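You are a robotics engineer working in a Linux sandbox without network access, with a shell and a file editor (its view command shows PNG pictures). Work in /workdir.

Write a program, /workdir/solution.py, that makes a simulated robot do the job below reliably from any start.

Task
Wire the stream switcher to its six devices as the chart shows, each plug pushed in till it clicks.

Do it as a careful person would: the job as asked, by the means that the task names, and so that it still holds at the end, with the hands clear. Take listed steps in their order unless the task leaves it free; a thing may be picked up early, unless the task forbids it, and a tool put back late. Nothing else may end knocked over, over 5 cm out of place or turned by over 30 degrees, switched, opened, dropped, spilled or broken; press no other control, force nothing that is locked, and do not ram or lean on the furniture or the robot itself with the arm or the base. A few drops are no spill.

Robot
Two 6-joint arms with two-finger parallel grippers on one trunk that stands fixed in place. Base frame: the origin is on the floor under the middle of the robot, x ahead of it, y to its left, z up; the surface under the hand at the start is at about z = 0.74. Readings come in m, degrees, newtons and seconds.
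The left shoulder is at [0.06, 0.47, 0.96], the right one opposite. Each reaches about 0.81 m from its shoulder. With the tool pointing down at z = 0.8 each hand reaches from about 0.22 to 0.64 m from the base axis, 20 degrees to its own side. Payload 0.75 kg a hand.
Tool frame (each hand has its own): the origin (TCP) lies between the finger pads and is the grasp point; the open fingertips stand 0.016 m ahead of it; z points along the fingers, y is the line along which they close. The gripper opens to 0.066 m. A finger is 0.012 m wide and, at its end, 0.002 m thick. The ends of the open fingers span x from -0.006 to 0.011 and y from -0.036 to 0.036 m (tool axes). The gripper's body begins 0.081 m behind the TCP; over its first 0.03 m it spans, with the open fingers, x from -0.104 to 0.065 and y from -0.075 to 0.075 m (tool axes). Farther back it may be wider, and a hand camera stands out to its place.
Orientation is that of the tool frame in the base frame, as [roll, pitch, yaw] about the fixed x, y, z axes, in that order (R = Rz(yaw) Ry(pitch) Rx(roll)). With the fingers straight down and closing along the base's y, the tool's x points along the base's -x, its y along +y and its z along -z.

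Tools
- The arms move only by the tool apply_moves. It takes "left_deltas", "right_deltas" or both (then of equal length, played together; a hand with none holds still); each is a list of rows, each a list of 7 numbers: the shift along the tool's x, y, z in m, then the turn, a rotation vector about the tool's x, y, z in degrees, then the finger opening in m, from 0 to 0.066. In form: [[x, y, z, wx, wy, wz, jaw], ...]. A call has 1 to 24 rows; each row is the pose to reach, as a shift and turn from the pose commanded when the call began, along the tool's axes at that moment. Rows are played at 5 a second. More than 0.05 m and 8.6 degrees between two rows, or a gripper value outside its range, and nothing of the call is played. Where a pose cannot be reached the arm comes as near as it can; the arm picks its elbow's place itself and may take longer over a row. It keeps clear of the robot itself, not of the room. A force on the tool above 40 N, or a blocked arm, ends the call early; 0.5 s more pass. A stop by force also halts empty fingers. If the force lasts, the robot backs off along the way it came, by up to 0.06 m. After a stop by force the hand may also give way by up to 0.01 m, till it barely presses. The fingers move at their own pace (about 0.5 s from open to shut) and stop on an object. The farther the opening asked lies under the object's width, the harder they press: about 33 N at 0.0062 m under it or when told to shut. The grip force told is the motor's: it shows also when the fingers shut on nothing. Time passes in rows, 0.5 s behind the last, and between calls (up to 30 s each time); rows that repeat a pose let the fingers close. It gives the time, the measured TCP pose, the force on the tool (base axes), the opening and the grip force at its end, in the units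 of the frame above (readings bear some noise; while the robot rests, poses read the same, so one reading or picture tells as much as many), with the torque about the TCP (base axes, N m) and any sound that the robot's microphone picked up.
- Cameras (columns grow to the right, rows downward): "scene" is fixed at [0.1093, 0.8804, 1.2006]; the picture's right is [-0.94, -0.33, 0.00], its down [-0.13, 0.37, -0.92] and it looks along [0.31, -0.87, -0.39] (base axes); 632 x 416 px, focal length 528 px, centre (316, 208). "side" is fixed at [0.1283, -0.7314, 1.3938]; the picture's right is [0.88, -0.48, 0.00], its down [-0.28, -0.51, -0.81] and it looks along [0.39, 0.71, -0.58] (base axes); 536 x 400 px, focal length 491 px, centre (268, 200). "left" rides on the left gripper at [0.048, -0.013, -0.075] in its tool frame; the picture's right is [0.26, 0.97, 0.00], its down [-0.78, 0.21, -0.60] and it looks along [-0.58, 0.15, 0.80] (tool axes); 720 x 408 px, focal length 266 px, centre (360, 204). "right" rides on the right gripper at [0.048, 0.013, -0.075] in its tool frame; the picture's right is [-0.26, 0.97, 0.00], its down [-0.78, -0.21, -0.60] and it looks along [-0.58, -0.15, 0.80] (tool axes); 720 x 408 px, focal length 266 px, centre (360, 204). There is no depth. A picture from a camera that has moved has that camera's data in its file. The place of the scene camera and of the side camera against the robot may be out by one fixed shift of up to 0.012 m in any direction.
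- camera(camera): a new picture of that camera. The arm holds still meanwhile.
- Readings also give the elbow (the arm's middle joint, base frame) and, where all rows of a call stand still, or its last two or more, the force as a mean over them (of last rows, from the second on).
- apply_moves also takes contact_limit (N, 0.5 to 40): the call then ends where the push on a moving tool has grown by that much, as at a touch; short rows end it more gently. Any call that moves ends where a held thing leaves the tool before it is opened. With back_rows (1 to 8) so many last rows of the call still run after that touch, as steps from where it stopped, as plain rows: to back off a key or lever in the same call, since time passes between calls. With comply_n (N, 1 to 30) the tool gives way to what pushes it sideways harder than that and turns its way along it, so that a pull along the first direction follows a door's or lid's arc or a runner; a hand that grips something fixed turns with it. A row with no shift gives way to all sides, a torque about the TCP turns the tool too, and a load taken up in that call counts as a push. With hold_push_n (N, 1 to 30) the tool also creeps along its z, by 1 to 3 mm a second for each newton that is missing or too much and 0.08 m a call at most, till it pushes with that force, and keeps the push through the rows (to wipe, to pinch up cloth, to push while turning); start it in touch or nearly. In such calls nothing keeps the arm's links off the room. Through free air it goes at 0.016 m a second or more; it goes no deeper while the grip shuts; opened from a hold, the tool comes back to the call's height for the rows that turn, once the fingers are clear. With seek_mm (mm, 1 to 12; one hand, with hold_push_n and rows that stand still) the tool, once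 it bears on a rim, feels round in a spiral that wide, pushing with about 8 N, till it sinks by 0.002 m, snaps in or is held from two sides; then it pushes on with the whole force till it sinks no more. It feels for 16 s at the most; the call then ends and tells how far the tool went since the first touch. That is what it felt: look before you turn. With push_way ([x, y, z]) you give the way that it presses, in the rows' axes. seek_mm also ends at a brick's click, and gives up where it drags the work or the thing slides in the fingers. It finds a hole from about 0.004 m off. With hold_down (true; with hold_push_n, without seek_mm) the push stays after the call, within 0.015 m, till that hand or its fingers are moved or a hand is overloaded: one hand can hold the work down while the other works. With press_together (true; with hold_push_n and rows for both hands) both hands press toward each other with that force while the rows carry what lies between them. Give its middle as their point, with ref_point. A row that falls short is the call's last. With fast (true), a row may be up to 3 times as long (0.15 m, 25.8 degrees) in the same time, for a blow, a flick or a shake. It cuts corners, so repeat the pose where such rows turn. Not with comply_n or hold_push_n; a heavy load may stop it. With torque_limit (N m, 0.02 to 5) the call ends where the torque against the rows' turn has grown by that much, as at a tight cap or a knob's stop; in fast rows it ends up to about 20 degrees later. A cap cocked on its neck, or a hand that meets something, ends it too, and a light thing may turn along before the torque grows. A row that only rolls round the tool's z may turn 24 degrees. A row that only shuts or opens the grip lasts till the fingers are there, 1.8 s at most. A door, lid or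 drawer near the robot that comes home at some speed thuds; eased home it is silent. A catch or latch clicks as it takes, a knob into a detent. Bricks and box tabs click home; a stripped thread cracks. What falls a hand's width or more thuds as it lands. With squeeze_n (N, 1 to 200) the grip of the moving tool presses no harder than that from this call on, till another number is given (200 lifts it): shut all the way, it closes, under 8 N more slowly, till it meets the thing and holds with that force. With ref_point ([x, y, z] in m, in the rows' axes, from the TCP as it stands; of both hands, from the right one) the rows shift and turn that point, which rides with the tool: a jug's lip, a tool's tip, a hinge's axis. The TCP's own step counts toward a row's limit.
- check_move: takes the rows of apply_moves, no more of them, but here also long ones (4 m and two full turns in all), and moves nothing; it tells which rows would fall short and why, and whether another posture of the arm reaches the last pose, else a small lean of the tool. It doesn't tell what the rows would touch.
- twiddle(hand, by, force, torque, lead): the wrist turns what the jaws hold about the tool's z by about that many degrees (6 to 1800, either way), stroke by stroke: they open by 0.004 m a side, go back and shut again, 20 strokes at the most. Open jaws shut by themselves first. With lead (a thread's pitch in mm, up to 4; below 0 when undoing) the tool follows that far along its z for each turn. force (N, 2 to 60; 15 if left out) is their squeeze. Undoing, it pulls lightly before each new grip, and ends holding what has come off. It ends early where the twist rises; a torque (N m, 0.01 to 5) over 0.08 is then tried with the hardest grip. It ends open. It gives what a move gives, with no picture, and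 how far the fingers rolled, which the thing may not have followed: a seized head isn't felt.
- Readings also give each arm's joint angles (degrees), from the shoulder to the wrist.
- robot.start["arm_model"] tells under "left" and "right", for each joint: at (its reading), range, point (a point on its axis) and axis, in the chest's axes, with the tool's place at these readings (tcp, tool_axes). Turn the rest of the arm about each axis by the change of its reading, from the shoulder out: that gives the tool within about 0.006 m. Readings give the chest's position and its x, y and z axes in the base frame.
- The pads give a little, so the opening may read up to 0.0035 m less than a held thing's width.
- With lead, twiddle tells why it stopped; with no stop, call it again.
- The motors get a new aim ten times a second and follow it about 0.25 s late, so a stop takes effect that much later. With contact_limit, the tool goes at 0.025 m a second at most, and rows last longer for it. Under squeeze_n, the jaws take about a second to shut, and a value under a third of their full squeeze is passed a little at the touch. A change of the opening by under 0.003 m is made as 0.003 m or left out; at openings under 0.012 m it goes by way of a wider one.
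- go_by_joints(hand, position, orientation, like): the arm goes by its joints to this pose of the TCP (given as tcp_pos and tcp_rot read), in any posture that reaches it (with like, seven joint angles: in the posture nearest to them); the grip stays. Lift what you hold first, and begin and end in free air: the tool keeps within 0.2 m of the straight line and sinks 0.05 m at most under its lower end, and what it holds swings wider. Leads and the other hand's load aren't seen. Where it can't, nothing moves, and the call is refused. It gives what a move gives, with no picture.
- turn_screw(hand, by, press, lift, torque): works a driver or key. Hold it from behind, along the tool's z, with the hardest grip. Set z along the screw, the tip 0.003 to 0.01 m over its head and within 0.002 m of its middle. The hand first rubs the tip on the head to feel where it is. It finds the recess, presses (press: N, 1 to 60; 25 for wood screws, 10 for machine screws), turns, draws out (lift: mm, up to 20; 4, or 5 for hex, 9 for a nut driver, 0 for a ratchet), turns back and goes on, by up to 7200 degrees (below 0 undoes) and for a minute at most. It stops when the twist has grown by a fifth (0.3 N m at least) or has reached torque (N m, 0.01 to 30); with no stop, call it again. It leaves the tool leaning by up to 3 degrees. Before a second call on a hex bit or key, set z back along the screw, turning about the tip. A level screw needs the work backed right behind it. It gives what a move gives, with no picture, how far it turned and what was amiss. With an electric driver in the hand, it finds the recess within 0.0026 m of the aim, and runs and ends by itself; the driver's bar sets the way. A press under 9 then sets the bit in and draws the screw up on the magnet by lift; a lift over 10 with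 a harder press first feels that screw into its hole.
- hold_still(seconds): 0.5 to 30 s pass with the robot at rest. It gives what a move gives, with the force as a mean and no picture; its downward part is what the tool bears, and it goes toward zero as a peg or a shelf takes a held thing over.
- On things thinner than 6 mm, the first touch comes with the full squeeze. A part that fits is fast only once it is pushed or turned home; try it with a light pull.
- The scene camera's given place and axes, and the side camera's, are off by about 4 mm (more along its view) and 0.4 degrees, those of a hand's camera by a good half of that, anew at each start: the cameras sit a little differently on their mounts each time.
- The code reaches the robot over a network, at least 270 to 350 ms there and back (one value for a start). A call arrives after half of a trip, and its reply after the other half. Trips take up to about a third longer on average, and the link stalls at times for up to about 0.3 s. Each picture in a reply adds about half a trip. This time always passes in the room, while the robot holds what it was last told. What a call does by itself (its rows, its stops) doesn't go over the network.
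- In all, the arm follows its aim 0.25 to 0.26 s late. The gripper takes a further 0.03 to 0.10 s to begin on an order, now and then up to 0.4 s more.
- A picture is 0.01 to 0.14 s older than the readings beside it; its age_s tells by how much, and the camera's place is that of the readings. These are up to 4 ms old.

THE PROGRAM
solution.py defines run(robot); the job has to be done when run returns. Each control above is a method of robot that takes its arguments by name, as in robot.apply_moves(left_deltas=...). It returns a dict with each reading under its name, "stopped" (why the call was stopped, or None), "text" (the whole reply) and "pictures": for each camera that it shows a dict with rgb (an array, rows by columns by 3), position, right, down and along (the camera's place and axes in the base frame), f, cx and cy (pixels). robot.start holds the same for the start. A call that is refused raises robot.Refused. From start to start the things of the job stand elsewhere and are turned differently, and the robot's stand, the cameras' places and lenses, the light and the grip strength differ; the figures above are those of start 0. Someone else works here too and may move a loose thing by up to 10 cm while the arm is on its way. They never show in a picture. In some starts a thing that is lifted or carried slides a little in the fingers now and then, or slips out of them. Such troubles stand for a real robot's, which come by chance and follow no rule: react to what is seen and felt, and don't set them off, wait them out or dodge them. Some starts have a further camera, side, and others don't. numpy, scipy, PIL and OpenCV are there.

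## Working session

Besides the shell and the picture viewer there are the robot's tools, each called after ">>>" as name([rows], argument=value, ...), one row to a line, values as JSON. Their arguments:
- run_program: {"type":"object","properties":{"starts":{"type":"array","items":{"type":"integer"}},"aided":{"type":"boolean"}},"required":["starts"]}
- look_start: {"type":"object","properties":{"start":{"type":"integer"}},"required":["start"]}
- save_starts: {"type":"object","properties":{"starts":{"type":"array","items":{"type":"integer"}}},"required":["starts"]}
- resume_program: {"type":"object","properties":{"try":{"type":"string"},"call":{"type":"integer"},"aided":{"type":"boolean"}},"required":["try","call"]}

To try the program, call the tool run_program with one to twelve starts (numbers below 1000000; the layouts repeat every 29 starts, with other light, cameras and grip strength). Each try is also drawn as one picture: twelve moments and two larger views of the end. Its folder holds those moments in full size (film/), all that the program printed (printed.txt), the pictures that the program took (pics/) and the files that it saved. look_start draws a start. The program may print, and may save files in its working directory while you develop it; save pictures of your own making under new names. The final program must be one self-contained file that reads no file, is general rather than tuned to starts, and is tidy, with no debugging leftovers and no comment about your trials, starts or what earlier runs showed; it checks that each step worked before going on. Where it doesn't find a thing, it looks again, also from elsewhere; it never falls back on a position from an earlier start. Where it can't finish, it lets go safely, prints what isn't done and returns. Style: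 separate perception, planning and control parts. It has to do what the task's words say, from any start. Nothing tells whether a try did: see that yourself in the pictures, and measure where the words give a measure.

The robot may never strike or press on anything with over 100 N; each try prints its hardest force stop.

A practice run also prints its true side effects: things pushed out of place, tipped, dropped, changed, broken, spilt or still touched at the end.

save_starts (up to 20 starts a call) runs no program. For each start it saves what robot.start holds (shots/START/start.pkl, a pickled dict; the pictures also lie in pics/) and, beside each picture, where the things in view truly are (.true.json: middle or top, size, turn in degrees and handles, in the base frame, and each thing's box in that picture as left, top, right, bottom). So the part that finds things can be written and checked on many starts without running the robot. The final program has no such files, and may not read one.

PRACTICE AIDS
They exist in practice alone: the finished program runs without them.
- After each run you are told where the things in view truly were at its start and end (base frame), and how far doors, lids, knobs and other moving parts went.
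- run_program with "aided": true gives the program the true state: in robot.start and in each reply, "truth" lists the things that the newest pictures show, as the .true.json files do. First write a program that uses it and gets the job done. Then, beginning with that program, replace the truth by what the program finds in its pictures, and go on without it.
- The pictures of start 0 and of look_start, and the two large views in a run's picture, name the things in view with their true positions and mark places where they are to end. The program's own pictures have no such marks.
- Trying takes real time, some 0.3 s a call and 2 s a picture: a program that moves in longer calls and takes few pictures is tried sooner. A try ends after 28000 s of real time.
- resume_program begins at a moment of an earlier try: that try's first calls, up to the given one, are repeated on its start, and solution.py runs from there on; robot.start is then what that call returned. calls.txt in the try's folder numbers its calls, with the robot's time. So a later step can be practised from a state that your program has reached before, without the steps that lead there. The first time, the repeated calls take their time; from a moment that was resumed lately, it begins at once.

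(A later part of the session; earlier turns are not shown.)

```bash
cd /workdir; cat src/p8_plugging.py src/p9_job.py dev/hooks.py dev/lib.py dev/sum.sh
```

```text
# ---------------------------------------------------------------- control: handling a plug

def resting(plug):
    """A plug set flat on the table, if that is how it seems to lie; else only freed of its roll."""
    flat = lying(plug.colour, *plug.pose[:2, 3], heading_of(plug.pose))
    if middle_of(plug)[2] - middle_of(flat)[2] < 2 * MM:
        return flat, GRASPED
    return flat._replace(pose=raised(flat.pose, middle_of(plug)[2] - middle_of(flat)[2])), GRASPED + SLID / 2


def sight_plug(arm, plug):
    """A closer look at a plug that lies before the fingers."""
    sight = arm.look()
    camera = arm.survey.camera(sight)
    seen = fit_plug(sight, camera, plug._replace(blur=0), NEW_VIEW)
    if seen.share < 0.8:
        seen = max(seen, fit_plug(sight, camera, plug._replace(blur=0), GUESSED, (16, 10, 6, 3, 2)), key=merit)
    if seen.share < 0.55 or seen.seen < 0.3 or abs(untwist(inverse(plug.pose) @ seen.pose)[5]) > 25 * DEG:
        raise Setback("the plug is not where it was seen")
    return seen


def check_grip(arm, colour):
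    if not -3.5 * MM < arm.opening - CHART[colour].body[1] * MM < 1.5 * MM:
        raise Setback("the fingers do not hold the plug by its sides")


def pick(arm, plug, route):
    """Take a plug from the table and lift it."""
    colour, hold = plug.colour, grip_pose(plug.colour, route.grip)
    across = np.clip(route.gap - MM, MM, 2 * MM)
    arm.move(raised(hover_pose(resting(plug)[0].pose @ hold, 0.045), 0.015),
             jaw=CHART[colour].body[1] * MM + 2 * max(route.gap, 7 * MM))
    plug = sight_plug(arm, plug)
    arm.move(hover_pose(resting(plug)[0].pose @ hold, 0.02), pace=0.015, jaw=CHART[colour].body[1] * MM + 2 * route.gap)
    flat, drift = resting(sight_plug(arm, plug))
    arm.settle(hover_pose(flat.pose @ hold, 0.016), flat.pose, [4 * MM, across, 5 * MM])
    if arm.settle(flat.pose @ hold, flat.pose, [2.5 * MM, across, 1.2 * MM]) > 3:
        raise Setback("something keeps the fingers from the plug")
    arm.grip(0.0)
    check_grip(arm, colour)
    sight = arm.look()
    guess = flat._replace(pose=inverse(arm.survey.tool_in(sight)) @ flat.pose)
    held = fit_plug(sight, arm.survey.mount(arm.hand), guess, drift, (10, 6, 4, 3, 2))
    if held.share < 0.5:
        raise Setback("the plug cannot be made out in the fingers")
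    arm.held = arm.grasped = held
    drawn = arm.pose @ frame(-route.pull * held.pose[:3, 0])
    arm.move(raised(arm.pose, 3 * MM), raised(drawn, 3 * MM), raised(drawn, CARRY_HEIGHT - flat.pose[2, 3]), pace=0.012)
    check_grip(arm, colour)


def carry(arm, goal):
    """Bring the held plug over a pose, at carrying height and well in front of the boxes."""
    start, held = arm.pose @ arm.held.pose, arm.held
    front = arm.survey.fronts(np.linspace(start[1, 3], goal[1, 3], 20)).min() - CHART[held.colour].tip[0] * MM - 0.025
    poses = [level((min(pose[0, 3], front), pose[1, 3], CARRY_HEIGHT), heading_of(pose)) for pose in (start, goal)]
    arm.move(*[pose @ inverse(held.pose) for pose in poses], pace=0.02)
    check_grip(arm, held.colour)


def lay_down(arm, spot):
    carry(arm, spot.pose)
    arm.look()
    goal = spot.pose @ inverse(arm.held.pose)
    arm.move(raised(goal, 0.012), pace=0.015)
    arm.settle(raised(goal, MM), spot.pose, [5 * MM, 5 * MM, 1.5 * MM], 2)


def let_go(arm):
    """Open the fingers a little, draw them back along their length and rise clear of everything."""
    if arm.jaw == 0:
        arm.grip(min(OPEN, max(arm.opening, 0.012) + 0.012))
    arm.held = None
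    if arm.pose[2, 3] < TABLE + 0.13:
        arm.play(between(arm.aim, hover_pose(arm.aim, 0.04), 0.012))
        arm.jaw = OPEN
        arm.play(between(arm.aim, raised(arm.aim, TABLE + 0.15 - arm.pose[2, 3]), 0.03))


class Plugging:
    """Guides the held plug into a socket and pushes it home."""

    SIDEWAYS = np.array([0, 1, 1, 0.6, 0.6, 0.6])
    # Heights (mm) tried in turn, since the tip's height is the least sure of all.
    HEIGHTS = (0, 0, 0.9, -0.9, 0, 1.7, -1.7, 0.5, -0.5, 2.5)

    def __init__(self, arm, box):
        self.arm, self.box, self.colour = arm, box, arm.held.colour
        self.bias = np.zeros(6)

    @property
    def socket(self):
        return self.arm.survey.socket(self.box, self.colour)

    @property
    def offset(self):
        """The plug's tip in the socket's frame."""
        return untwist(inverse(self.socket) @ self.arm.pose @ tip_of(self.arm.held))

    def tool_for(self, offset):
        return self.socket @ twist(offset) @ inverse(tip_of(self.arm.held))

    def aim(self, offset, force=(0, 0, 0), way=1):
        axes = self.socket[:3, :3]
        return self.arm.pressing(self.tool_for(offset + self.bias), way * axes[:, 0], axes @ force,
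                                 self.arm.held.pose[:3, 3])

    def watch(self, pushed=0.0):
        """Look at the plug and at the box, which may have been pushed back so far; tells if the box was seen."""
        check_grip(self.arm, self.colour)
        sight = self.arm.look(self.box, np.linspace(0, pushed, 1 + int(np.ceil(pushed / (3 * MM)))))
        if self.arm.held.share < 0.4:
            raise Setback("the plug cannot be made out in the fingers")
        return sight.fits[self.box] > 0

    def stand_off(self, pushed):
        """Hold the plug back, up and aside, where the camera sees the socket well."""
        for aside in (12, -12):
            self.arm.move(self.tool_for(MM * np.array([-25, SIDE[self.arm.hand] * aside, 18, 0, 0, 0])), pace=0.02)
            if self.watch(pushed):
                break
            pushed = 0.024
        else:
            raise Setback("the socket is not where it was seen")
        home = self.tool_for([CHART[self.colour].tip[0] * MM, 0, 0, 0, 0, 0])
        if reach_margin(self.arm.survey, self.arm.hand, home) < -2 * DEG or not is_clear(self.arm.survey, raised(home, 0.005)):
            raise Setback("the plug cannot be pushed home with this grip")

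    def line_up(self, wanted):
        """Come straight at the socket and stop just before it, till the tip is where it is wanted."""
        arm = self.arm
        for done, gain in enumerate((0.8, 0.6, 0.5, 0.4, 0.4)):
            back, near = self.aim(wanted - [12 * MM, 0, 0, 0, 0, 0], way=-1), self.aim(wanted - [3.5 * MM, 0, 0, 0, 0, 0])
            arm.play(between(arm.aim, back, 0.008) + between(back, near, 0.004) + [near])
            if done == 0:
                self.watch()
            miss = self.offset - wanted
            self.bias -= gain * miss * self.SIDEWAYS
            if length(miss[1:3]) < 1.0 * MM and length(miss[3:]) < 1.2 * DEG:
                break

    def push(self, wanted):
        """Push ever harder along the socket's axis; tells whether the plug snapped home."""
        arm, sounds = self.arm, len(self.arm.rig.sounds)
        free, force, unseen, inside, strained = arm.force, np.zeros(3), 0.0, False, 0
        depth = 2 * MM
        for step in range(70):
            before, reading = arm.pose[:3, 3], length(arm.force)
            goal = self.aim(np.r_[depth, wanted[1:]], force)
            sway = [goal @ frame(turn=turn) for turn in DEG * np.array([(0, 0, 1), (1, 0, 0), (0, 0, -1), (-1, 0, 0)])]
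            stop = arm.play(between(arm.aim, goal, 0.0015 if step == 0 else 0.006) + (sway + [goal]) * bool(strained))
            gone = (arm.pose[:3, 3] - before) @ self.socket[:3, 0]
            unseen += max(gone, 0)
            if not stop and reading > 25 and length(arm.force) < 0.3 * reading:
                arm.relax()
                stop = True
            if stop or {"snap", "click"} & set(arm.rig.sounds[sounds:]):
                break
            check_grip(arm, self.colour)
            if unseen > (6 if inside else 1) * MM or (force[0] > 9 and not inside):
                if self.watch(unseen):
                    unseen = 0.0
                if {"snap", "click"} & set(arm.rig.sounds[sounds:]):
                    break
            offset = self.offset
            note("push", step, force, self.socket[:3, :3].T @ (free - arm.force), offset, inside, unseen)
            inside = inside or offset[0] - unseen > 3 * MM
            if not inside and (force[0] > 9 or length(offset[1:3] - wanted[1:3]) > 2.2 * MM):
                break
            depth = offset[0] + (2 if gone > MM and force[0] < 5 else 1) * MM
            if inside:
                wanted = offset * [0, 1, 1, 0, 0, 0.5]
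            force[1:] -= 0.4 * (self.socket[:3, :3].T @ (free - arm.force))[1:] * [1, 0.5] * (force[0] > 3)
            force[1:] = np.clip(force[1:], -0.4 * force[0], 0.4 * force[0])
            if gone < 0.8 * MM and length(arm.force) > 35:
                strained += 1
            elif gone < 0.8 * MM:
                force[0] += 2
            if strained > 4 or force[0] > 40:
                break
        self.ease()
        self.unseen = unseen
        return bool({"snap", "click"} & set(arm.rig.sounds[sounds:]))

    def ease(self):
        """Take the push off without drawing the plug back."""
        arm = self.arm
        if length(arm.force) > 8:
            axis = self.socket[:3, 0]
            arm.play(between(arm.aim, arm.pressing(arm.pose, axis * 0.01, axis), 0.02))

    def run(self):
        carry(self.arm, self.socket @ frame((-CHART[self.colour].tip[0] * MM - 0.025, 0, 0)))
        self.arm.look()
        self.stand_off(0.0)
        for height in self.HEIGHTS:
            wanted = np.array([0, 0, height * MM, 0, 0, 0])
            self.line_up(wanted)
            note("lined", height, self.offset)
            if self.push(wanted):
                return
            self.arm.play(between(self.arm.aim, self.aim(self.offset * [0, 1, 1, 0, 0, 0] - [12 * MM, 0, 0, 0, 0, 0], way=-1), 0.005))
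            if self.unseen > 2 * MM:
                self.stand_off(self.unseen)
        raise Setback("the plug does not go in")


# ---------------------------------------------------------------- the job

class Job:
    """Surveys the boxes, then plugs in one plug after another."""

    # Views of the row of boxes: sideways place, height over the table, lean and heading (degrees).
    ROW_VIEWS = ((0.10, 0.16, 20, 0), (0.21, 0.16, 20, 0), (0.33, 0.16, 12, 0), (0.22, 0.12, 30, -15),
                 (0.12, 0.11, 38, 10))
    MORE_ROW_VIEWS = ((0.44, 0.15, 8, 0), (0.27, 0.13, 20, 0), (0.38, 0.13, 10, -10), (0.05, 0.13, 35, 0))

    def __init__(self, robot):
        self.rig = Rig(robot)
        self.survey, self.table = self.rig.survey, Table(self.rig.survey)
        self.busy = None
        self.setbacks = Counter()

    def park(self, hand):
        self.rig.arms[hand].anchor(tool_at(0.30, SIDE[hand] * 0.33, TABLE + 0.24))

    def arm(self, hand):
        """One arm to work with; the other gets out of its way."""
        if self.busy not in (None, hand):
            self.park(self.busy)
        self.busy = hand
        return self.rig.arms[hand]

    def view_row(self, hand, views):
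        arm, survey = self.arm(hand), self.survey
        for y, height, lean, heading in views:
            x = min(0.46, survey.part("switcher")[0] - 0.07) if survey.known else 0.45
            arm.move(tool_at(x, SIDE[hand] * y, TABLE + height, lean * DEG, SIDE[hand] * heading * DEG), jaw=0.0)
            sight = arm.look()
            if hand in survey.locked or survey.lock(sight):
                survey.discover(sight, [box for box in BOXES if box not in survey.known])
        arm.move(raised(arm.pose, 0.04), jaw=OPEN)

    def view_table(self, x, y, hand=None, height=VIEW_HEIGHT):
        arm = self.arm(hand or (self.busy if abs(y) < 0.03 else "left" if y > 0 else "right"))
        arm.anchor(view_over(self.survey, arm.hand, x, y, height))
        self.table.update(arm.look())

    def sweep(self, hand, distance=0.09, offset=0.0):
        x, y, _ = self.survey.part("switcher")
        for aside in np.arange(0.06 + offset, SIDE[hand] * y + 0.46, 0.15):
            self.view_table(x - distance, SIDE[hand] * aside, hand)

    def look_round(self):
        for hand, arm in self.rig.arms.items():
            self.park(hand)
            self.survey.fit_fingers(arm.look())
        for hand in HANDS:
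            self.view_row(hand, self.ROW_VIEWS)
            if hand not in self.survey.locked:
                self.view_row(hand, self.MORE_ROW_VIEWS)
            if hand in self.survey.locked:
                self.sweep(hand)
        for hand in reversed(HANDS):
            if len(self.survey.known) < len(BOXES):
                self.view_row(hand, self.MORE_ROW_VIEWS)

    def transfer(self, task):
        plug, socket = task.plug, (task.box, task.plug.colour)
        route = plan_route(self.table, task)
        note("route", socket, plug, route)
        if route is None:
            self.setbacks[socket] += 1
            return
        if route.grip.hand != self.busy:
            self.arm(route.grip.hand).anchor(view_over(self.survey, route.grip.hand, *middle_of(plug)[:2]))
        arm = self.arm(route.grip.hand)
        self.table.fresh = []
        try:
            pick(arm, plug, route)
            self.table.forget(plug)
            if route.spot:
                lay_down(arm, route.spot)
                self.table.loose[plug.colour].append(route.spot)
                self.setbacks[socket] += 0.3
            else:
                Plugging(arm, task.box).run()
                self.table.seated.add(socket)
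        except Setback as setback:
            note("setback", socket, setback)
            self.setbacks[socket] += 1
            if arm.held and arm.opening > 0.008:
                here = arm.pose @ arm.held.pose
                spot = lying(plug.colour, min(here[0, 3], self.survey.fronts(here[1, 3]) - 0.09), here[1, 3], 0)
                lay_down(arm, spot)
                self.table.loose[plug.colour].append(spot)
        let_go(arm)

    def run(self):
        self.look_round()
        searches = 0
        for _ in range(150):
            if len(self.table.seated) == 2 * len(CHART) or searches > 4:
                break
            tasks = [task for task in open_tasks(self.table) if self.setbacks[task.box, task.plug.colour] < 4]
            note("tasks", self.table, tasks)
            task = min(tasks, default=None,
                       key=lambda task: task_cost(self.table, task) + 4 * int(self.setbacks[task.box, task.plug.colour]))
            if task is None:
                for hand in (self.busy, *set(HANDS) - {self.busy}):
                    self.sweep(hand, 0.09 + 0.07 * (searches % 2), 0.04 * searches % 0.12)
                searches += 1
            elif self.table.is_fresh(task.plug):
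                self.transfer(task)
            else:
                self.view_table(*middle_of(task.plug)[:2])
                if not self.table.is_fresh(task.plug):
                    self.table.forget(task.plug)
        for hand in HANDS:
            self.park(hand)
        for colour, lead in CHART.items():
            for box in ("switcher", lead.device):
                if (box, colour) not in self.table.seated:
                    print(f"Not done: the {colour} lead is not plugged into the {box}.")


def run(robot):
    Job(robot).run()


# ---- dev hooks
import pickle as _pk, traceback as _tb, time as _time
_LOG = []; _N = [0]
np.set_printoptions(precision=4, suppress=True, linewidth=200)
_DBG = open('dbg.txt', 'w')
def dbg(*a): print(*a, file=_DBG, flush=True)
def _f(T): return f"{(T[:3,3]*1e3).round(1)}{np.degrees(Rotation.from_matrix(T[:3,:3]).as_euler('xyz')).round(1)}"
def _p(p): return f"{p.colour[0]}({p.pose[0,3]*1e3:.0f},{p.pose[1,3]*1e3:.0f},{np.degrees(heading_of(p.pose)):.0f})"
def _o(o): return f"{(o[:3]*1e3).round(1)}{np.degrees(o[3:]).round(1)}"
def note(kind, *a):
    if kind == 'push': dbg(f"    push {a[0]} ff{a[1].round(0)} fc{a[2].round(0)} {_o(a[3])} {'in' if a[4] else ''} u{a[5]*1e3:.1f}")
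    elif kind == 'lined': dbg(f"   lined h{a[0]} {_o(a[1])}")
    elif kind == 'route':
        r = a[2]; dbg(f"== #{_N[0]} {a[0]} {_p(a[1])} z{middle_of(a[1])[2]*1e3:.0f} s{a[1].share:.2f}", r and f"{r.grip.hand} lean{np.degrees(r.grip.lean):.0f} back{r.grip.back*1e3:.0f} gap{r.gap*1e3:.0f} pull{r.pull*1e3:.0f} {r.spot and _p(r.spot)}")
    elif kind == 'tasks': dbg('  map', ' '.join(_p(p) + ('*' if a[0].is_fresh(p) else '') for p in sum(a[0].loose.values(), [])), '|', ' '.join(f"{t.plug.colour[0]}>{t.box[:2]}{task_cost(a[0], t):.1f}" for t in a[1]))
    else: dbg('!!', f'#{_N[0]}', kind, *a)
_call = Rig.call
def _lcall(self, control, **a):
    _N[0] += 1
    try: r = _call(self, control, **a)
    except self.robot.Refused as e: dbg('!! refused', control, str(e)[:200]); raise
    if control == 'camera':
        if r.get('heard'): dbg('!! heard in camera', r['heard'])
        return r
    extra = [l for l in r['text'].split('\n') if not l.startswith(('left_', 'right_', 'chest', 'time', 'left joints allow', 'right joints allow', 'stops so far', 'stopped in'))]
    _LOG.append(dict(kind='call', n=_N[0], control=control, args=a, reply={k: v for k, v in r.items() if k not in ('pictures',)},
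                     aim={h: x.aim for h, x in self.arms.items()}, pose={h: x.pose for h, x in self.arms.items()}))
    h = a.get('hand') or ('left' if 'left_deltas' in a else 'right')
    dbg(f"  #{_N[0]} t{r['time']:.0f} {h[0]}{control[0]} {(self.arms[h].pose[:3, 3]*1e3).round(1)} F{r[h+'_contact_force']} w{r[h+'_gripper_width']*1e3:.1f} {'STOP ' + r['stopped'][15:130] if r['stopped'] else ''} {str(extra)[:200] if extra else ''}")
    return r
Rig.call = _lcall
_look = Arm.look
def _llook(self, *a):
    before = Estimate(*[x.copy() for x in self.rig.survey.estimate])
    s = _look(self, *a); S = self.rig.survey; s.n = _N[0]
    _LOG.append(dict(kind='look', n=_N[0], hand=s.hand, joints=s.joints, jaw=s.jaw, cam=S.camera(s), mount=S.mount(s.hand), tool=S.tool_in(s), fits=s.fits,
                     boxes={b: S.box(b) for b in S.known}, before=tuple(before), known=list(S.known), plugs=[]))
    if self.held: _LOG[-1]['plugs'].append((self.held.colour, inverse(S.mount(s.hand)) @ self.held.pose)); _LOG[-1]['held'] = tuple(self.held)
    dbg(f"  look {s.n}", {k[:3]: round(v, 2) for k, v in s.fits.items()}, (S.part(a[0]) * [1e3, 1e3, 57.3]).round(1) if a else '',
        f"held {_f(self.held.pose)} s{self.held.share:.2f} b{self.held.blur:.2f}{' slid' if self.held is self.grasped else ''}" if self.held else '')
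    return s
Arm.look = _llook
def _last(): return [e for e in _LOG if e['kind'] == 'look'][-1]
_update = Table.update
def _lupdate(self, s):
    _update(self, s); e = _last(); e['scan'] = True; e['seated'] = set(self.seated)
    e['plugs'] += [(p.colour, inverse(e['cam']) @ p.pose) for p in sum(self.loose.values(), []) if self.is_fresh(p)]
Table.update = _lupdate
_fit = fit_plug
def fit_plug(sight, camera, plug, drift, reaches=(8, 5, 3, 2)):
    p = _fit(sight, camera, plug, drift, reaches)
    if drift is NEW_VIEW or reaches[0] in (16, 10):
        _last()['plugs'].append((p.colour, inverse(camera) @ p.pose)); dbg(f"    fit{reaches[0]} {_f(p.pose)} s{p.share:.2f} seen{p.seen:.2f} b{p.blur:.2f} from {_f(plug.pose)}")
    return p
_run = run
def run(robot):
    t = _time.time()
    try: _run(robot)
    except Exception: dbg(_tb.format_exc()); print("EXC", _tb.format_exc()[-300:])
    finally: _pk.dump(_LOG, open('log.pkl', 'wb')); dbg('real', round(_time.time() - t), 'cpu', round(_time.process_time()))
import glob, pickle, sys, time, json
sys.path.insert(0,'/workdir/dev')
_src=''.join(open(f).read() for f in sorted(glob.glob('/workdir/src/p*.py')))
open('/tmp/_lib.py','w').write(_src)
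exec(compile(_src,'/tmp/_lib.py','exec'))
from util import start, runpics, gain
from mont import mont
np.set_printoptions(precision=4,suppress=True,linewidth=200)
def new_survey(st):
    chains={h:Chain(st,h) for h in HANDS}
    mounts={h:inverse(read_pose(st,h))@Sight(h,st['pictures'][h],None,0).read_pose for h in HANDS}
    return Survey(chains,mounts)
def old_sights(run):
    return [Sight(p['hand'],p,np.radians(p['q'])[[0,1,3,4,5,6]],p['jaw']) for p in runpics(run) if p['hand'] in HANDS]
def canvas(s,k=2,g=1.3):
    return cv2.resize(gain(s.rgb,g),None,fx=k,fy=k,interpolation=cv2.INTER_CUBIC)
def dots(im,px,c,k=2):
    for p in px:
        if abs(p).max()<3000: cv2.circle(im,tuple(int(v) for v in np.round((p*k-0.5)*16)),10,c,-1,cv2.LINE_AA,4)
def draw_boxes(im,S,s,k=2):
    w=inverse(S.camera(s))
    for b in S.known:
        for o,sg in box_outlines(s,b,w@S.box(b)): dots(im,o[1],(0,255,0),k)
def surveyed(run):
    """survey on an old run; returns survey and sights with .cam"""
    st=start(int(run.split('start')[1])); S=new_survey(st); P=old_sights(run)
    if len(P)>40:
        order=[21,45,4,5,3,2,1,0]+list(range(6,12))+[28,29,27,26,25,24]+list(range(30,36))
    else: order=range(len(P))
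    for h in HANDS:
        s=Sight(h,st['pictures'][h],np.radians(st[h+'_joint angles'])[[0,1,3,4,5,6]],st[h+'_gripper_width'])
        if len(P)<=40: S.begin(s); print('fingers',S.fit_fingers(s))
    out=[]
    for rep in range(2):
      for i in order:
        s=P[i]; S.begin(s)
        if i in(21,45) and len(P)>40:
            if not rep: S.fit_fingers(s)
            S.begin(s); sh={}
        elif s.hand not in S.locked:
            if not S.lock(s): continue
            sh={}
        else: sh=S.update(s)
        if S.known: S.discover(s,[b for b in BOXES if b not in S.known])
        s.cam=S.camera(s); s.tool=S.tool_in(s); s.sh=sh; s.mount=S.mount(s.hand)
        if rep: out.append(s)
    return S,out
def load_sv(run):
    L=pickle.load(open(f'/tmp/sv_{run}.pkl','rb')); out=[]
    for d in L[:-1]:
        s=Sight(d['hand'],dict(rgb=d['rgb'],f=266.,cx=360.,cy=204.,right=[1,0,0],down=[0,1,0],along=[0,0,1],position=[0,0,0]),None,d['jaw']); s.cam=d['cam']; s.hidden=d['hidden']; s.sh=d['sh']; out.append(s)
    return out,L[-1]
def draw_plug(im,s,colour,pose,k=2,c=(0,255,255)):
    for pc in plug_pieces(colour): dots(im,s.outline(pc,pose,3)[1],c,k)
from util import loadpic
def log(run):
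    L=pickle.load(open(f'/workdir/runs/{run}/log.pkl','rb'))
    F=sorted((f for f in glob.glob(f'/workdir/runs/{run}/pics/*.png') if not f.split('/')[-1].startswith('000_') and f.endswith(('left.png','right.png'))),key=lambda f:int(f.split('/')[-1].split('_')[0]))
    for e,f in zip([e for e in L if e['kind']=='look'],F): e['file']=f; assert e['hand'] in f
    return L
def sight_of(run,e):
    s=Sight(e['hand'],loadpic(e['file']),e['joints'],e['jaw'])
    s.cam=e['cam']; s.mount=e['mount']; s.tool=e['tool']; s.sh=e['fits']; s.n=e['n']; s.boxes=e['boxes']
    s.hidden=s.cover(finger_pieces(s.jaw),inverse(s.mount),3); return s
def sights(run,dz=0):
    P=[sight_of(run,e) for e in log(run) if e["kind"]=="look"]
    for s in P: s.cam=raised(s.cam,dz)
    return P
def state_at(run,n):
    """survey as it was before the first look after call n"""
    L=[e for e in log(run) if e['kind']=='look']; S=new_survey(start(int(run.split('start')[1])%29))
    e=next(e for e in L if e['n']>=n); S.estimate=Estimate(*[x.copy() for x in e['before']]); S.known=list(e['known']); S.locked=set(HANDS)
    return S,e
#!/bin/bash
# summary of a run
python3 - "$@" <<'P'
import sys,re
for run in sys.argv[1:]:
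    print('#####',run); line=''
    for l in open(f'/workdir/runs/{run}/dbg.txt'):
        l=l.rstrip()
        if l.startswith('=='): print(line) if line else 0; line=l[3:].replace("('","").replace("', '",":").replace("')","").replace(' None','')+' |'
        elif l.startswith('   lined'): line+=' '+l.split()[1]
        elif 'snap' in l or 'click' in l: m=re.search(r'F\[(.*?)\]',l); line+=' SNAP'+(f"{sum(float(x)**2 for x in m.group(1).split(','))**.5:.0f}" if m else '')
        elif 'pop' in l or 'thud' in l: line+=' POP' if 'pop' in l else ' THUD'
        elif 'STOP' in l: line+=' STOP'
        elif l.startswith('!!'): line+=' '+re.sub(r"setback \(.*?\) ",'',l)[:70]
        elif l.startswith(('real','Traceback')): line+=' '+l
    print(line)
P
```

```bash
cd /workdir; ls runs/014_start0 runs/014_start0/film; dev/sum.sh 014_start0 014_start17; cat dev/show.py dev/zoom.py dev/util.py; du -sh runs; df -h /workdir | tail -1
```

```text
runs/014_start0:
calls.txt
dbg.txt
film
film.png
log.pkl
pics
printed.txt
solution.py

runs/014_start0/film:
00_0s.png
01_35s.png
02_83s.png
03_120s.png
04_171s.png
05_268s.png
06_370s.png
07_569s.png
08_665s.png
09_778s.png
10_959s.png
11_1100s.png
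##### 014_start0
#41 switcher:yellow y(497,251,-2) z746 s1.00 left lean31 back18 gap7 pull0 | !! #45 the plug is not where it was seen
#50 switcher:blue b(496,-301,-8) z746 s1.00 right lean31 back18 gap7 pull0 | h0 SNAP15
#87 speaker:blue b(467,-326,-64) z745 s1.00 right lean31 back18 gap7 pull0 | h0 SNAP17
#124 power:green g(520,-194,-5) z746 s1.00 right lean22 back18 gap7 pull0 | h0 SNAP18
#166 switcher:green g(572,-110,19) z747 s0.68 right lean31 back18 gap7 pull0 | STOP !! #178 something keeps the fingers from the plug
#182 switcher:green g(576,-108,23) z747 s0.85 right lean43 back18 gap7 pull0 | !! #191 something keeps the fingers from the plug
#196 router:yellow y(493,298,-6) z747 s1.00 left lean22 back18 gap7 pull0 | h0 SNAP29
#242 switcher:yellow y(488,222,-40) z747 s1.00 left lean28 back18 gap7 pull0 | h0 h0 SNAP22
#284 monitor:white w(462,100,2) z746 s0.93 left lean31 back18 gap7 pull0 w(463,38,0) |
#301 monitor:white w(467,32,-7) z747 s0.80 right lean31 back18 gap4 pull0 | h0 SNAP20
#342 switcher:white w(434,86,-115) z744 s0.79 |
#342 switcher:white w(434,86,-115) z744 s0.79 |
#342 camera:red r(483,3,-3) z746 s1.00 left lean31 back18 gap7 pull0 | h0 h0 SNAP19
#395 switcher:red r(472,112,-44) z744 s0.97 left lean31 back18 gap7 pull0 | h0 h0 SNAP31
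#449 switcher:green g(568,-109,38) z747 s1.00 |
#452 switcher:purple p(525,449,43) z746 s1.00 left lean31 back18 gap2 pull0 | h0 h0 h0.9 h-0.9 h0 h1.7 h-1.7 h0.5 h-0.5 h2.5 !! #533 the plug does not go in
#542 mic:purple p(494,375,58) z745 s0.65 left lean31 back18 gap7 pull0 | h0 SNAP21
#594 switcher:purple p(468,41,-26) z746 s1.00 left lean31 back18 gap7 pull0 | h0 h0 h0.9 h-0.9 h0 h1.7 h-1.7 h0.5 h-0.5 h2.5 SNAP24
#727 switcher:white w(392,85,79) z743 s0.84 right lean46 back24 gap7 pull0 | h0 h0 h0.9 SNAP13
#797 switcher:green g(568,-109,40) z747 s1.00 | real 1480 cpu 71
##### 014_start17
#39 router:yellow y(507,303,14) z747 s1.00 left lean22 back18 gap7 pull0 | h0 SNAP21
#76 switcher:yellow y(521,222,-34) z746 s1.00 left lean25 back18 gap7 pull0 | h0 SNAP22
#118 power:green g(411,-198,-24) z746 s1.00 right lean31 back18 gap7 pull0 | h0 h0 h0.9 h-0.9 SNAP15
#186 switcher:green g(444,-119,63) z746 s1.00 right lean31 back18 gap7 pull0 | h0 SNAP22
#227 switcher:blue b(463,-236,2) z746 s1.00 right lean31 back18 gap7 pull0 | h0 SNAP17
#259 speaker:blue b(467,-292,-58) z746 s1.00 right lean31 back18 gap7 pull0 | h0 SNAP20
#295 monitor:white w(500,104,7) z746 s0.95 left lean31 back18 gap7 pull0 w(419,58,0) |
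#312 monitor:white w(426,48,-17) z746 s0.95 left lean31 back18 gap7 pull0 w(459,-14,0) |
#329 switcher:white w(492,174,7) z745 s0.91 left lean31 back18 gap7 pull0 | POP !! #338 stopped in row 9 (left hand): the force on the tool passed its
#347 switcher:purple p(458,326,-19) z748 s0.94 left lean19 back18 gap2 pull51 | h0 h0 h0.9 h-0.9 STOP h0 h1.7 h-1.7 h0.5 h-0.5 h2.5 !! #520 the plug does not go in
#530 mic:purple p(443,404,54) z747 s1.00 left lean31 back18 gap7 pull0 | h0 SNAP18
#573 switcher:purple p(456,49,-46) z747 s1.00 left lean31 back18 gap7 pull0 | h0 h0 h0.9 h-0.9 h0 STOP h1.7 !! #680 the socket is not where it was seen STOP
#690 monitor:white w(461,-19,-19) z747 s0.97 right lean31 back12 gap7 pull25 | !! #706 the socket is not where it was seen STOP
#716 switcher:purple p(436,37,9) z750 s0.98 left lean31 back18 gap2 pull0 | !! #732 the socket is not where it was seen
#742 camera:red r(413,19,2) z744 s1.00 left lean25 back18 gap7 pull0 | h0 SNAP23
#780 switcher:red r(437,-4,-62) z746 s1.00 left lean31 back18 gap7 pull0 | !! #792 something keeps the fingers from the plug
#796 switcher:red r(419,18,-69) z746 s1.00 left lean25 back18 gap7 pull0 | !! #811 the socket is not where it was seen
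#821 switcher:red r(479,52,-37) z746 s1.00 left lean31 back18 gap7 pull0 | !! #842 the socket is not where it was seen
#851 switcher:red r(499,57,-39) z745 s1.00 left lean31 back28 gap2 pull0 | STOP STOP STOP STOP h0 STOP STOP STOP STOP STOP STOP STOP h0 STOP STOP STOP STOP STOP STOP STOP h0.9 STOP STOP STOP h-0.9 STOP STOP POP STOP STOP STOP STOP h0 STOP STOP STOP STOP STOP h1.7 STOP STOP STOP STOP STOP STOP STOP h-1.7 STOP STOP STOP STOP STOP STOP STOP h0.5 STOP STOP STOP STOP STOP STOP STOP h-0.5 STOP STOP STOP STOP STOP h2.5 !! #972 the plug does not go in
#981 monitor:white w(544,22,-96) z746 s0.72 |
#981 monitor:white w(544,22,-96) z746 s0.72 |
#981 switcher:white w(552,96,84) z746 s0.68 |
#981 switcher:purple p(536,107,-4) z749 s0.97 left lean31 back18 gap4 pull24 | !! #997 the socket is not where it was seen real 2785 cpu 98
from lib import *
# show.py cols scale run:n1,n2,.. : the first look at or after each n, whole picture
cols=int(sys.argv[1]); scale=float(sys.argv[2]); ims=[];lb=[]
for arg in sys.argv[3:]:
    run,ns=arg.split(':'); L=[e for e in log(run) if e['kind']=='look']
    for n in ns.split(','):
        e=next(e for e in L if e['n']>=int(n))
        s=sight_of(run,e); g=min(2.2,170/np.percentile(s.grey,85)); im=canvas(s,1,g)
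        for c,T in e.get('plugs',[]): draw_plug(im,s,c,T,1)
        for b,T in e['boxes'].items():
            for o,sg in box_outlines(s,b,inverse(s.cam)@T): dots(im,o[1][::2],(0,255,0),1)
        ims.append(np.ascontiguousarray(im[::-1,::-1])); lb.append(run[9:]+' '+str(e['n']))
mont(ims,'/workdir/view/a.png',cols,scale,labels=lb)
from lib import *
# zoom.py run:n,n run:n,..  zoomed held crops
ims=[];lb=[]
for arg in sys.argv[1:]:
    run,ns=arg.split(':'); ns=[int(x) for x in ns.split(',')]
    for e in log(run):
        if e['kind']=='look' and e['n'] in ns:
            s=sight_of(run,e); g=min(2.2,170/np.percentile(s.grey,85)); k=2; im=canvas(s,k,g)
            for c,T in e.get('plugs',[])[-1:]: draw_plug(im,s,c,T,k)
            for b,T in e['boxes'].items():
                for o,sg in box_outlines(s,b,inverse(s.cam)@T): dots(im,o[1][::2],(0,255,0),k)
            ims.append(im[150:560,590:850]); lb.append(run[9:]+' '+str(e['n']))
mont(ims,'/workdir/view/a.png',6,1,labels=lb)
import pickle, json, glob, numpy as np, cv2
from PIL import Image
def start(s): return pickle.load(open(f'/workdir/shots/{s}/start.pkl','rb'))
def camR(p): 
    R=np.stack([p['right'],p['down'],p['along']],1); u,_,v=np.linalg.svd(R); return u@v
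def proj(p,P):
    q=(np.asarray(P)-p['position'])@camR(p); return q[...,:2]/q[...,2:]*p['f']+[p['cx'],p['cy']]
def back(p,uv,z):
    uv=np.asarray(uv,float); d=np.concatenate([(uv-[p['cx'],p['cy']])/p['f'],np.ones(uv.shape[:-1]+(1,))],-1)@camR(p).T
    return p['position']+d*((z-p['position'][2])/d[...,2:])
def ortho(p,z,x0,x1,y0,y1,res):
    X,Y=np.meshgrid(np.arange(x1,x0,-res),np.arange(y1,y0,-res),indexing='ij')
    uv=proj(p,np.stack([X,Y,0*X+z],-1)).astype(np.float32)-0.5
    return cv2.remap(p['rgb'],uv[...,0],uv[...,1],cv2.INTER_CUBIC)
def loadpic(f):
    p={k:(np.array(v) if isinstance(v,list) else v) for k,v in json.load(open(f[:-4]+'.json')).items()}
    p['rgb']=np.array(Image.open(f).convert('RGB')); return p
def runpics(run):
    out=[]
    for e in pickle.load(open(f'/workdir/runs/{run}/log.pkl','rb')):
        if e[0]=='move': last=e[4]
        if e[0]=='pic':
            h=e[1]; p=dict(e[2]['pictures'][h]); p['hand']=h
            if h in('left','right'):
                p['q']=np.array(last[h+'_joint angles']); p['jaw']=last[h+'_gripper_width']; p['tcp']=np.array(last[h+'_tcp_pos']); p['rot']=last[h+'_tcp_rot']; p['force']=last[h+'_contact_force']
            out.append(p)
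    return out
def gain(im,g): return np.clip(im.astype(float)*g,0,255).astype(np.uint8)
838M	runs
/dev/vda        252G  3.6G   78G   5% /
```

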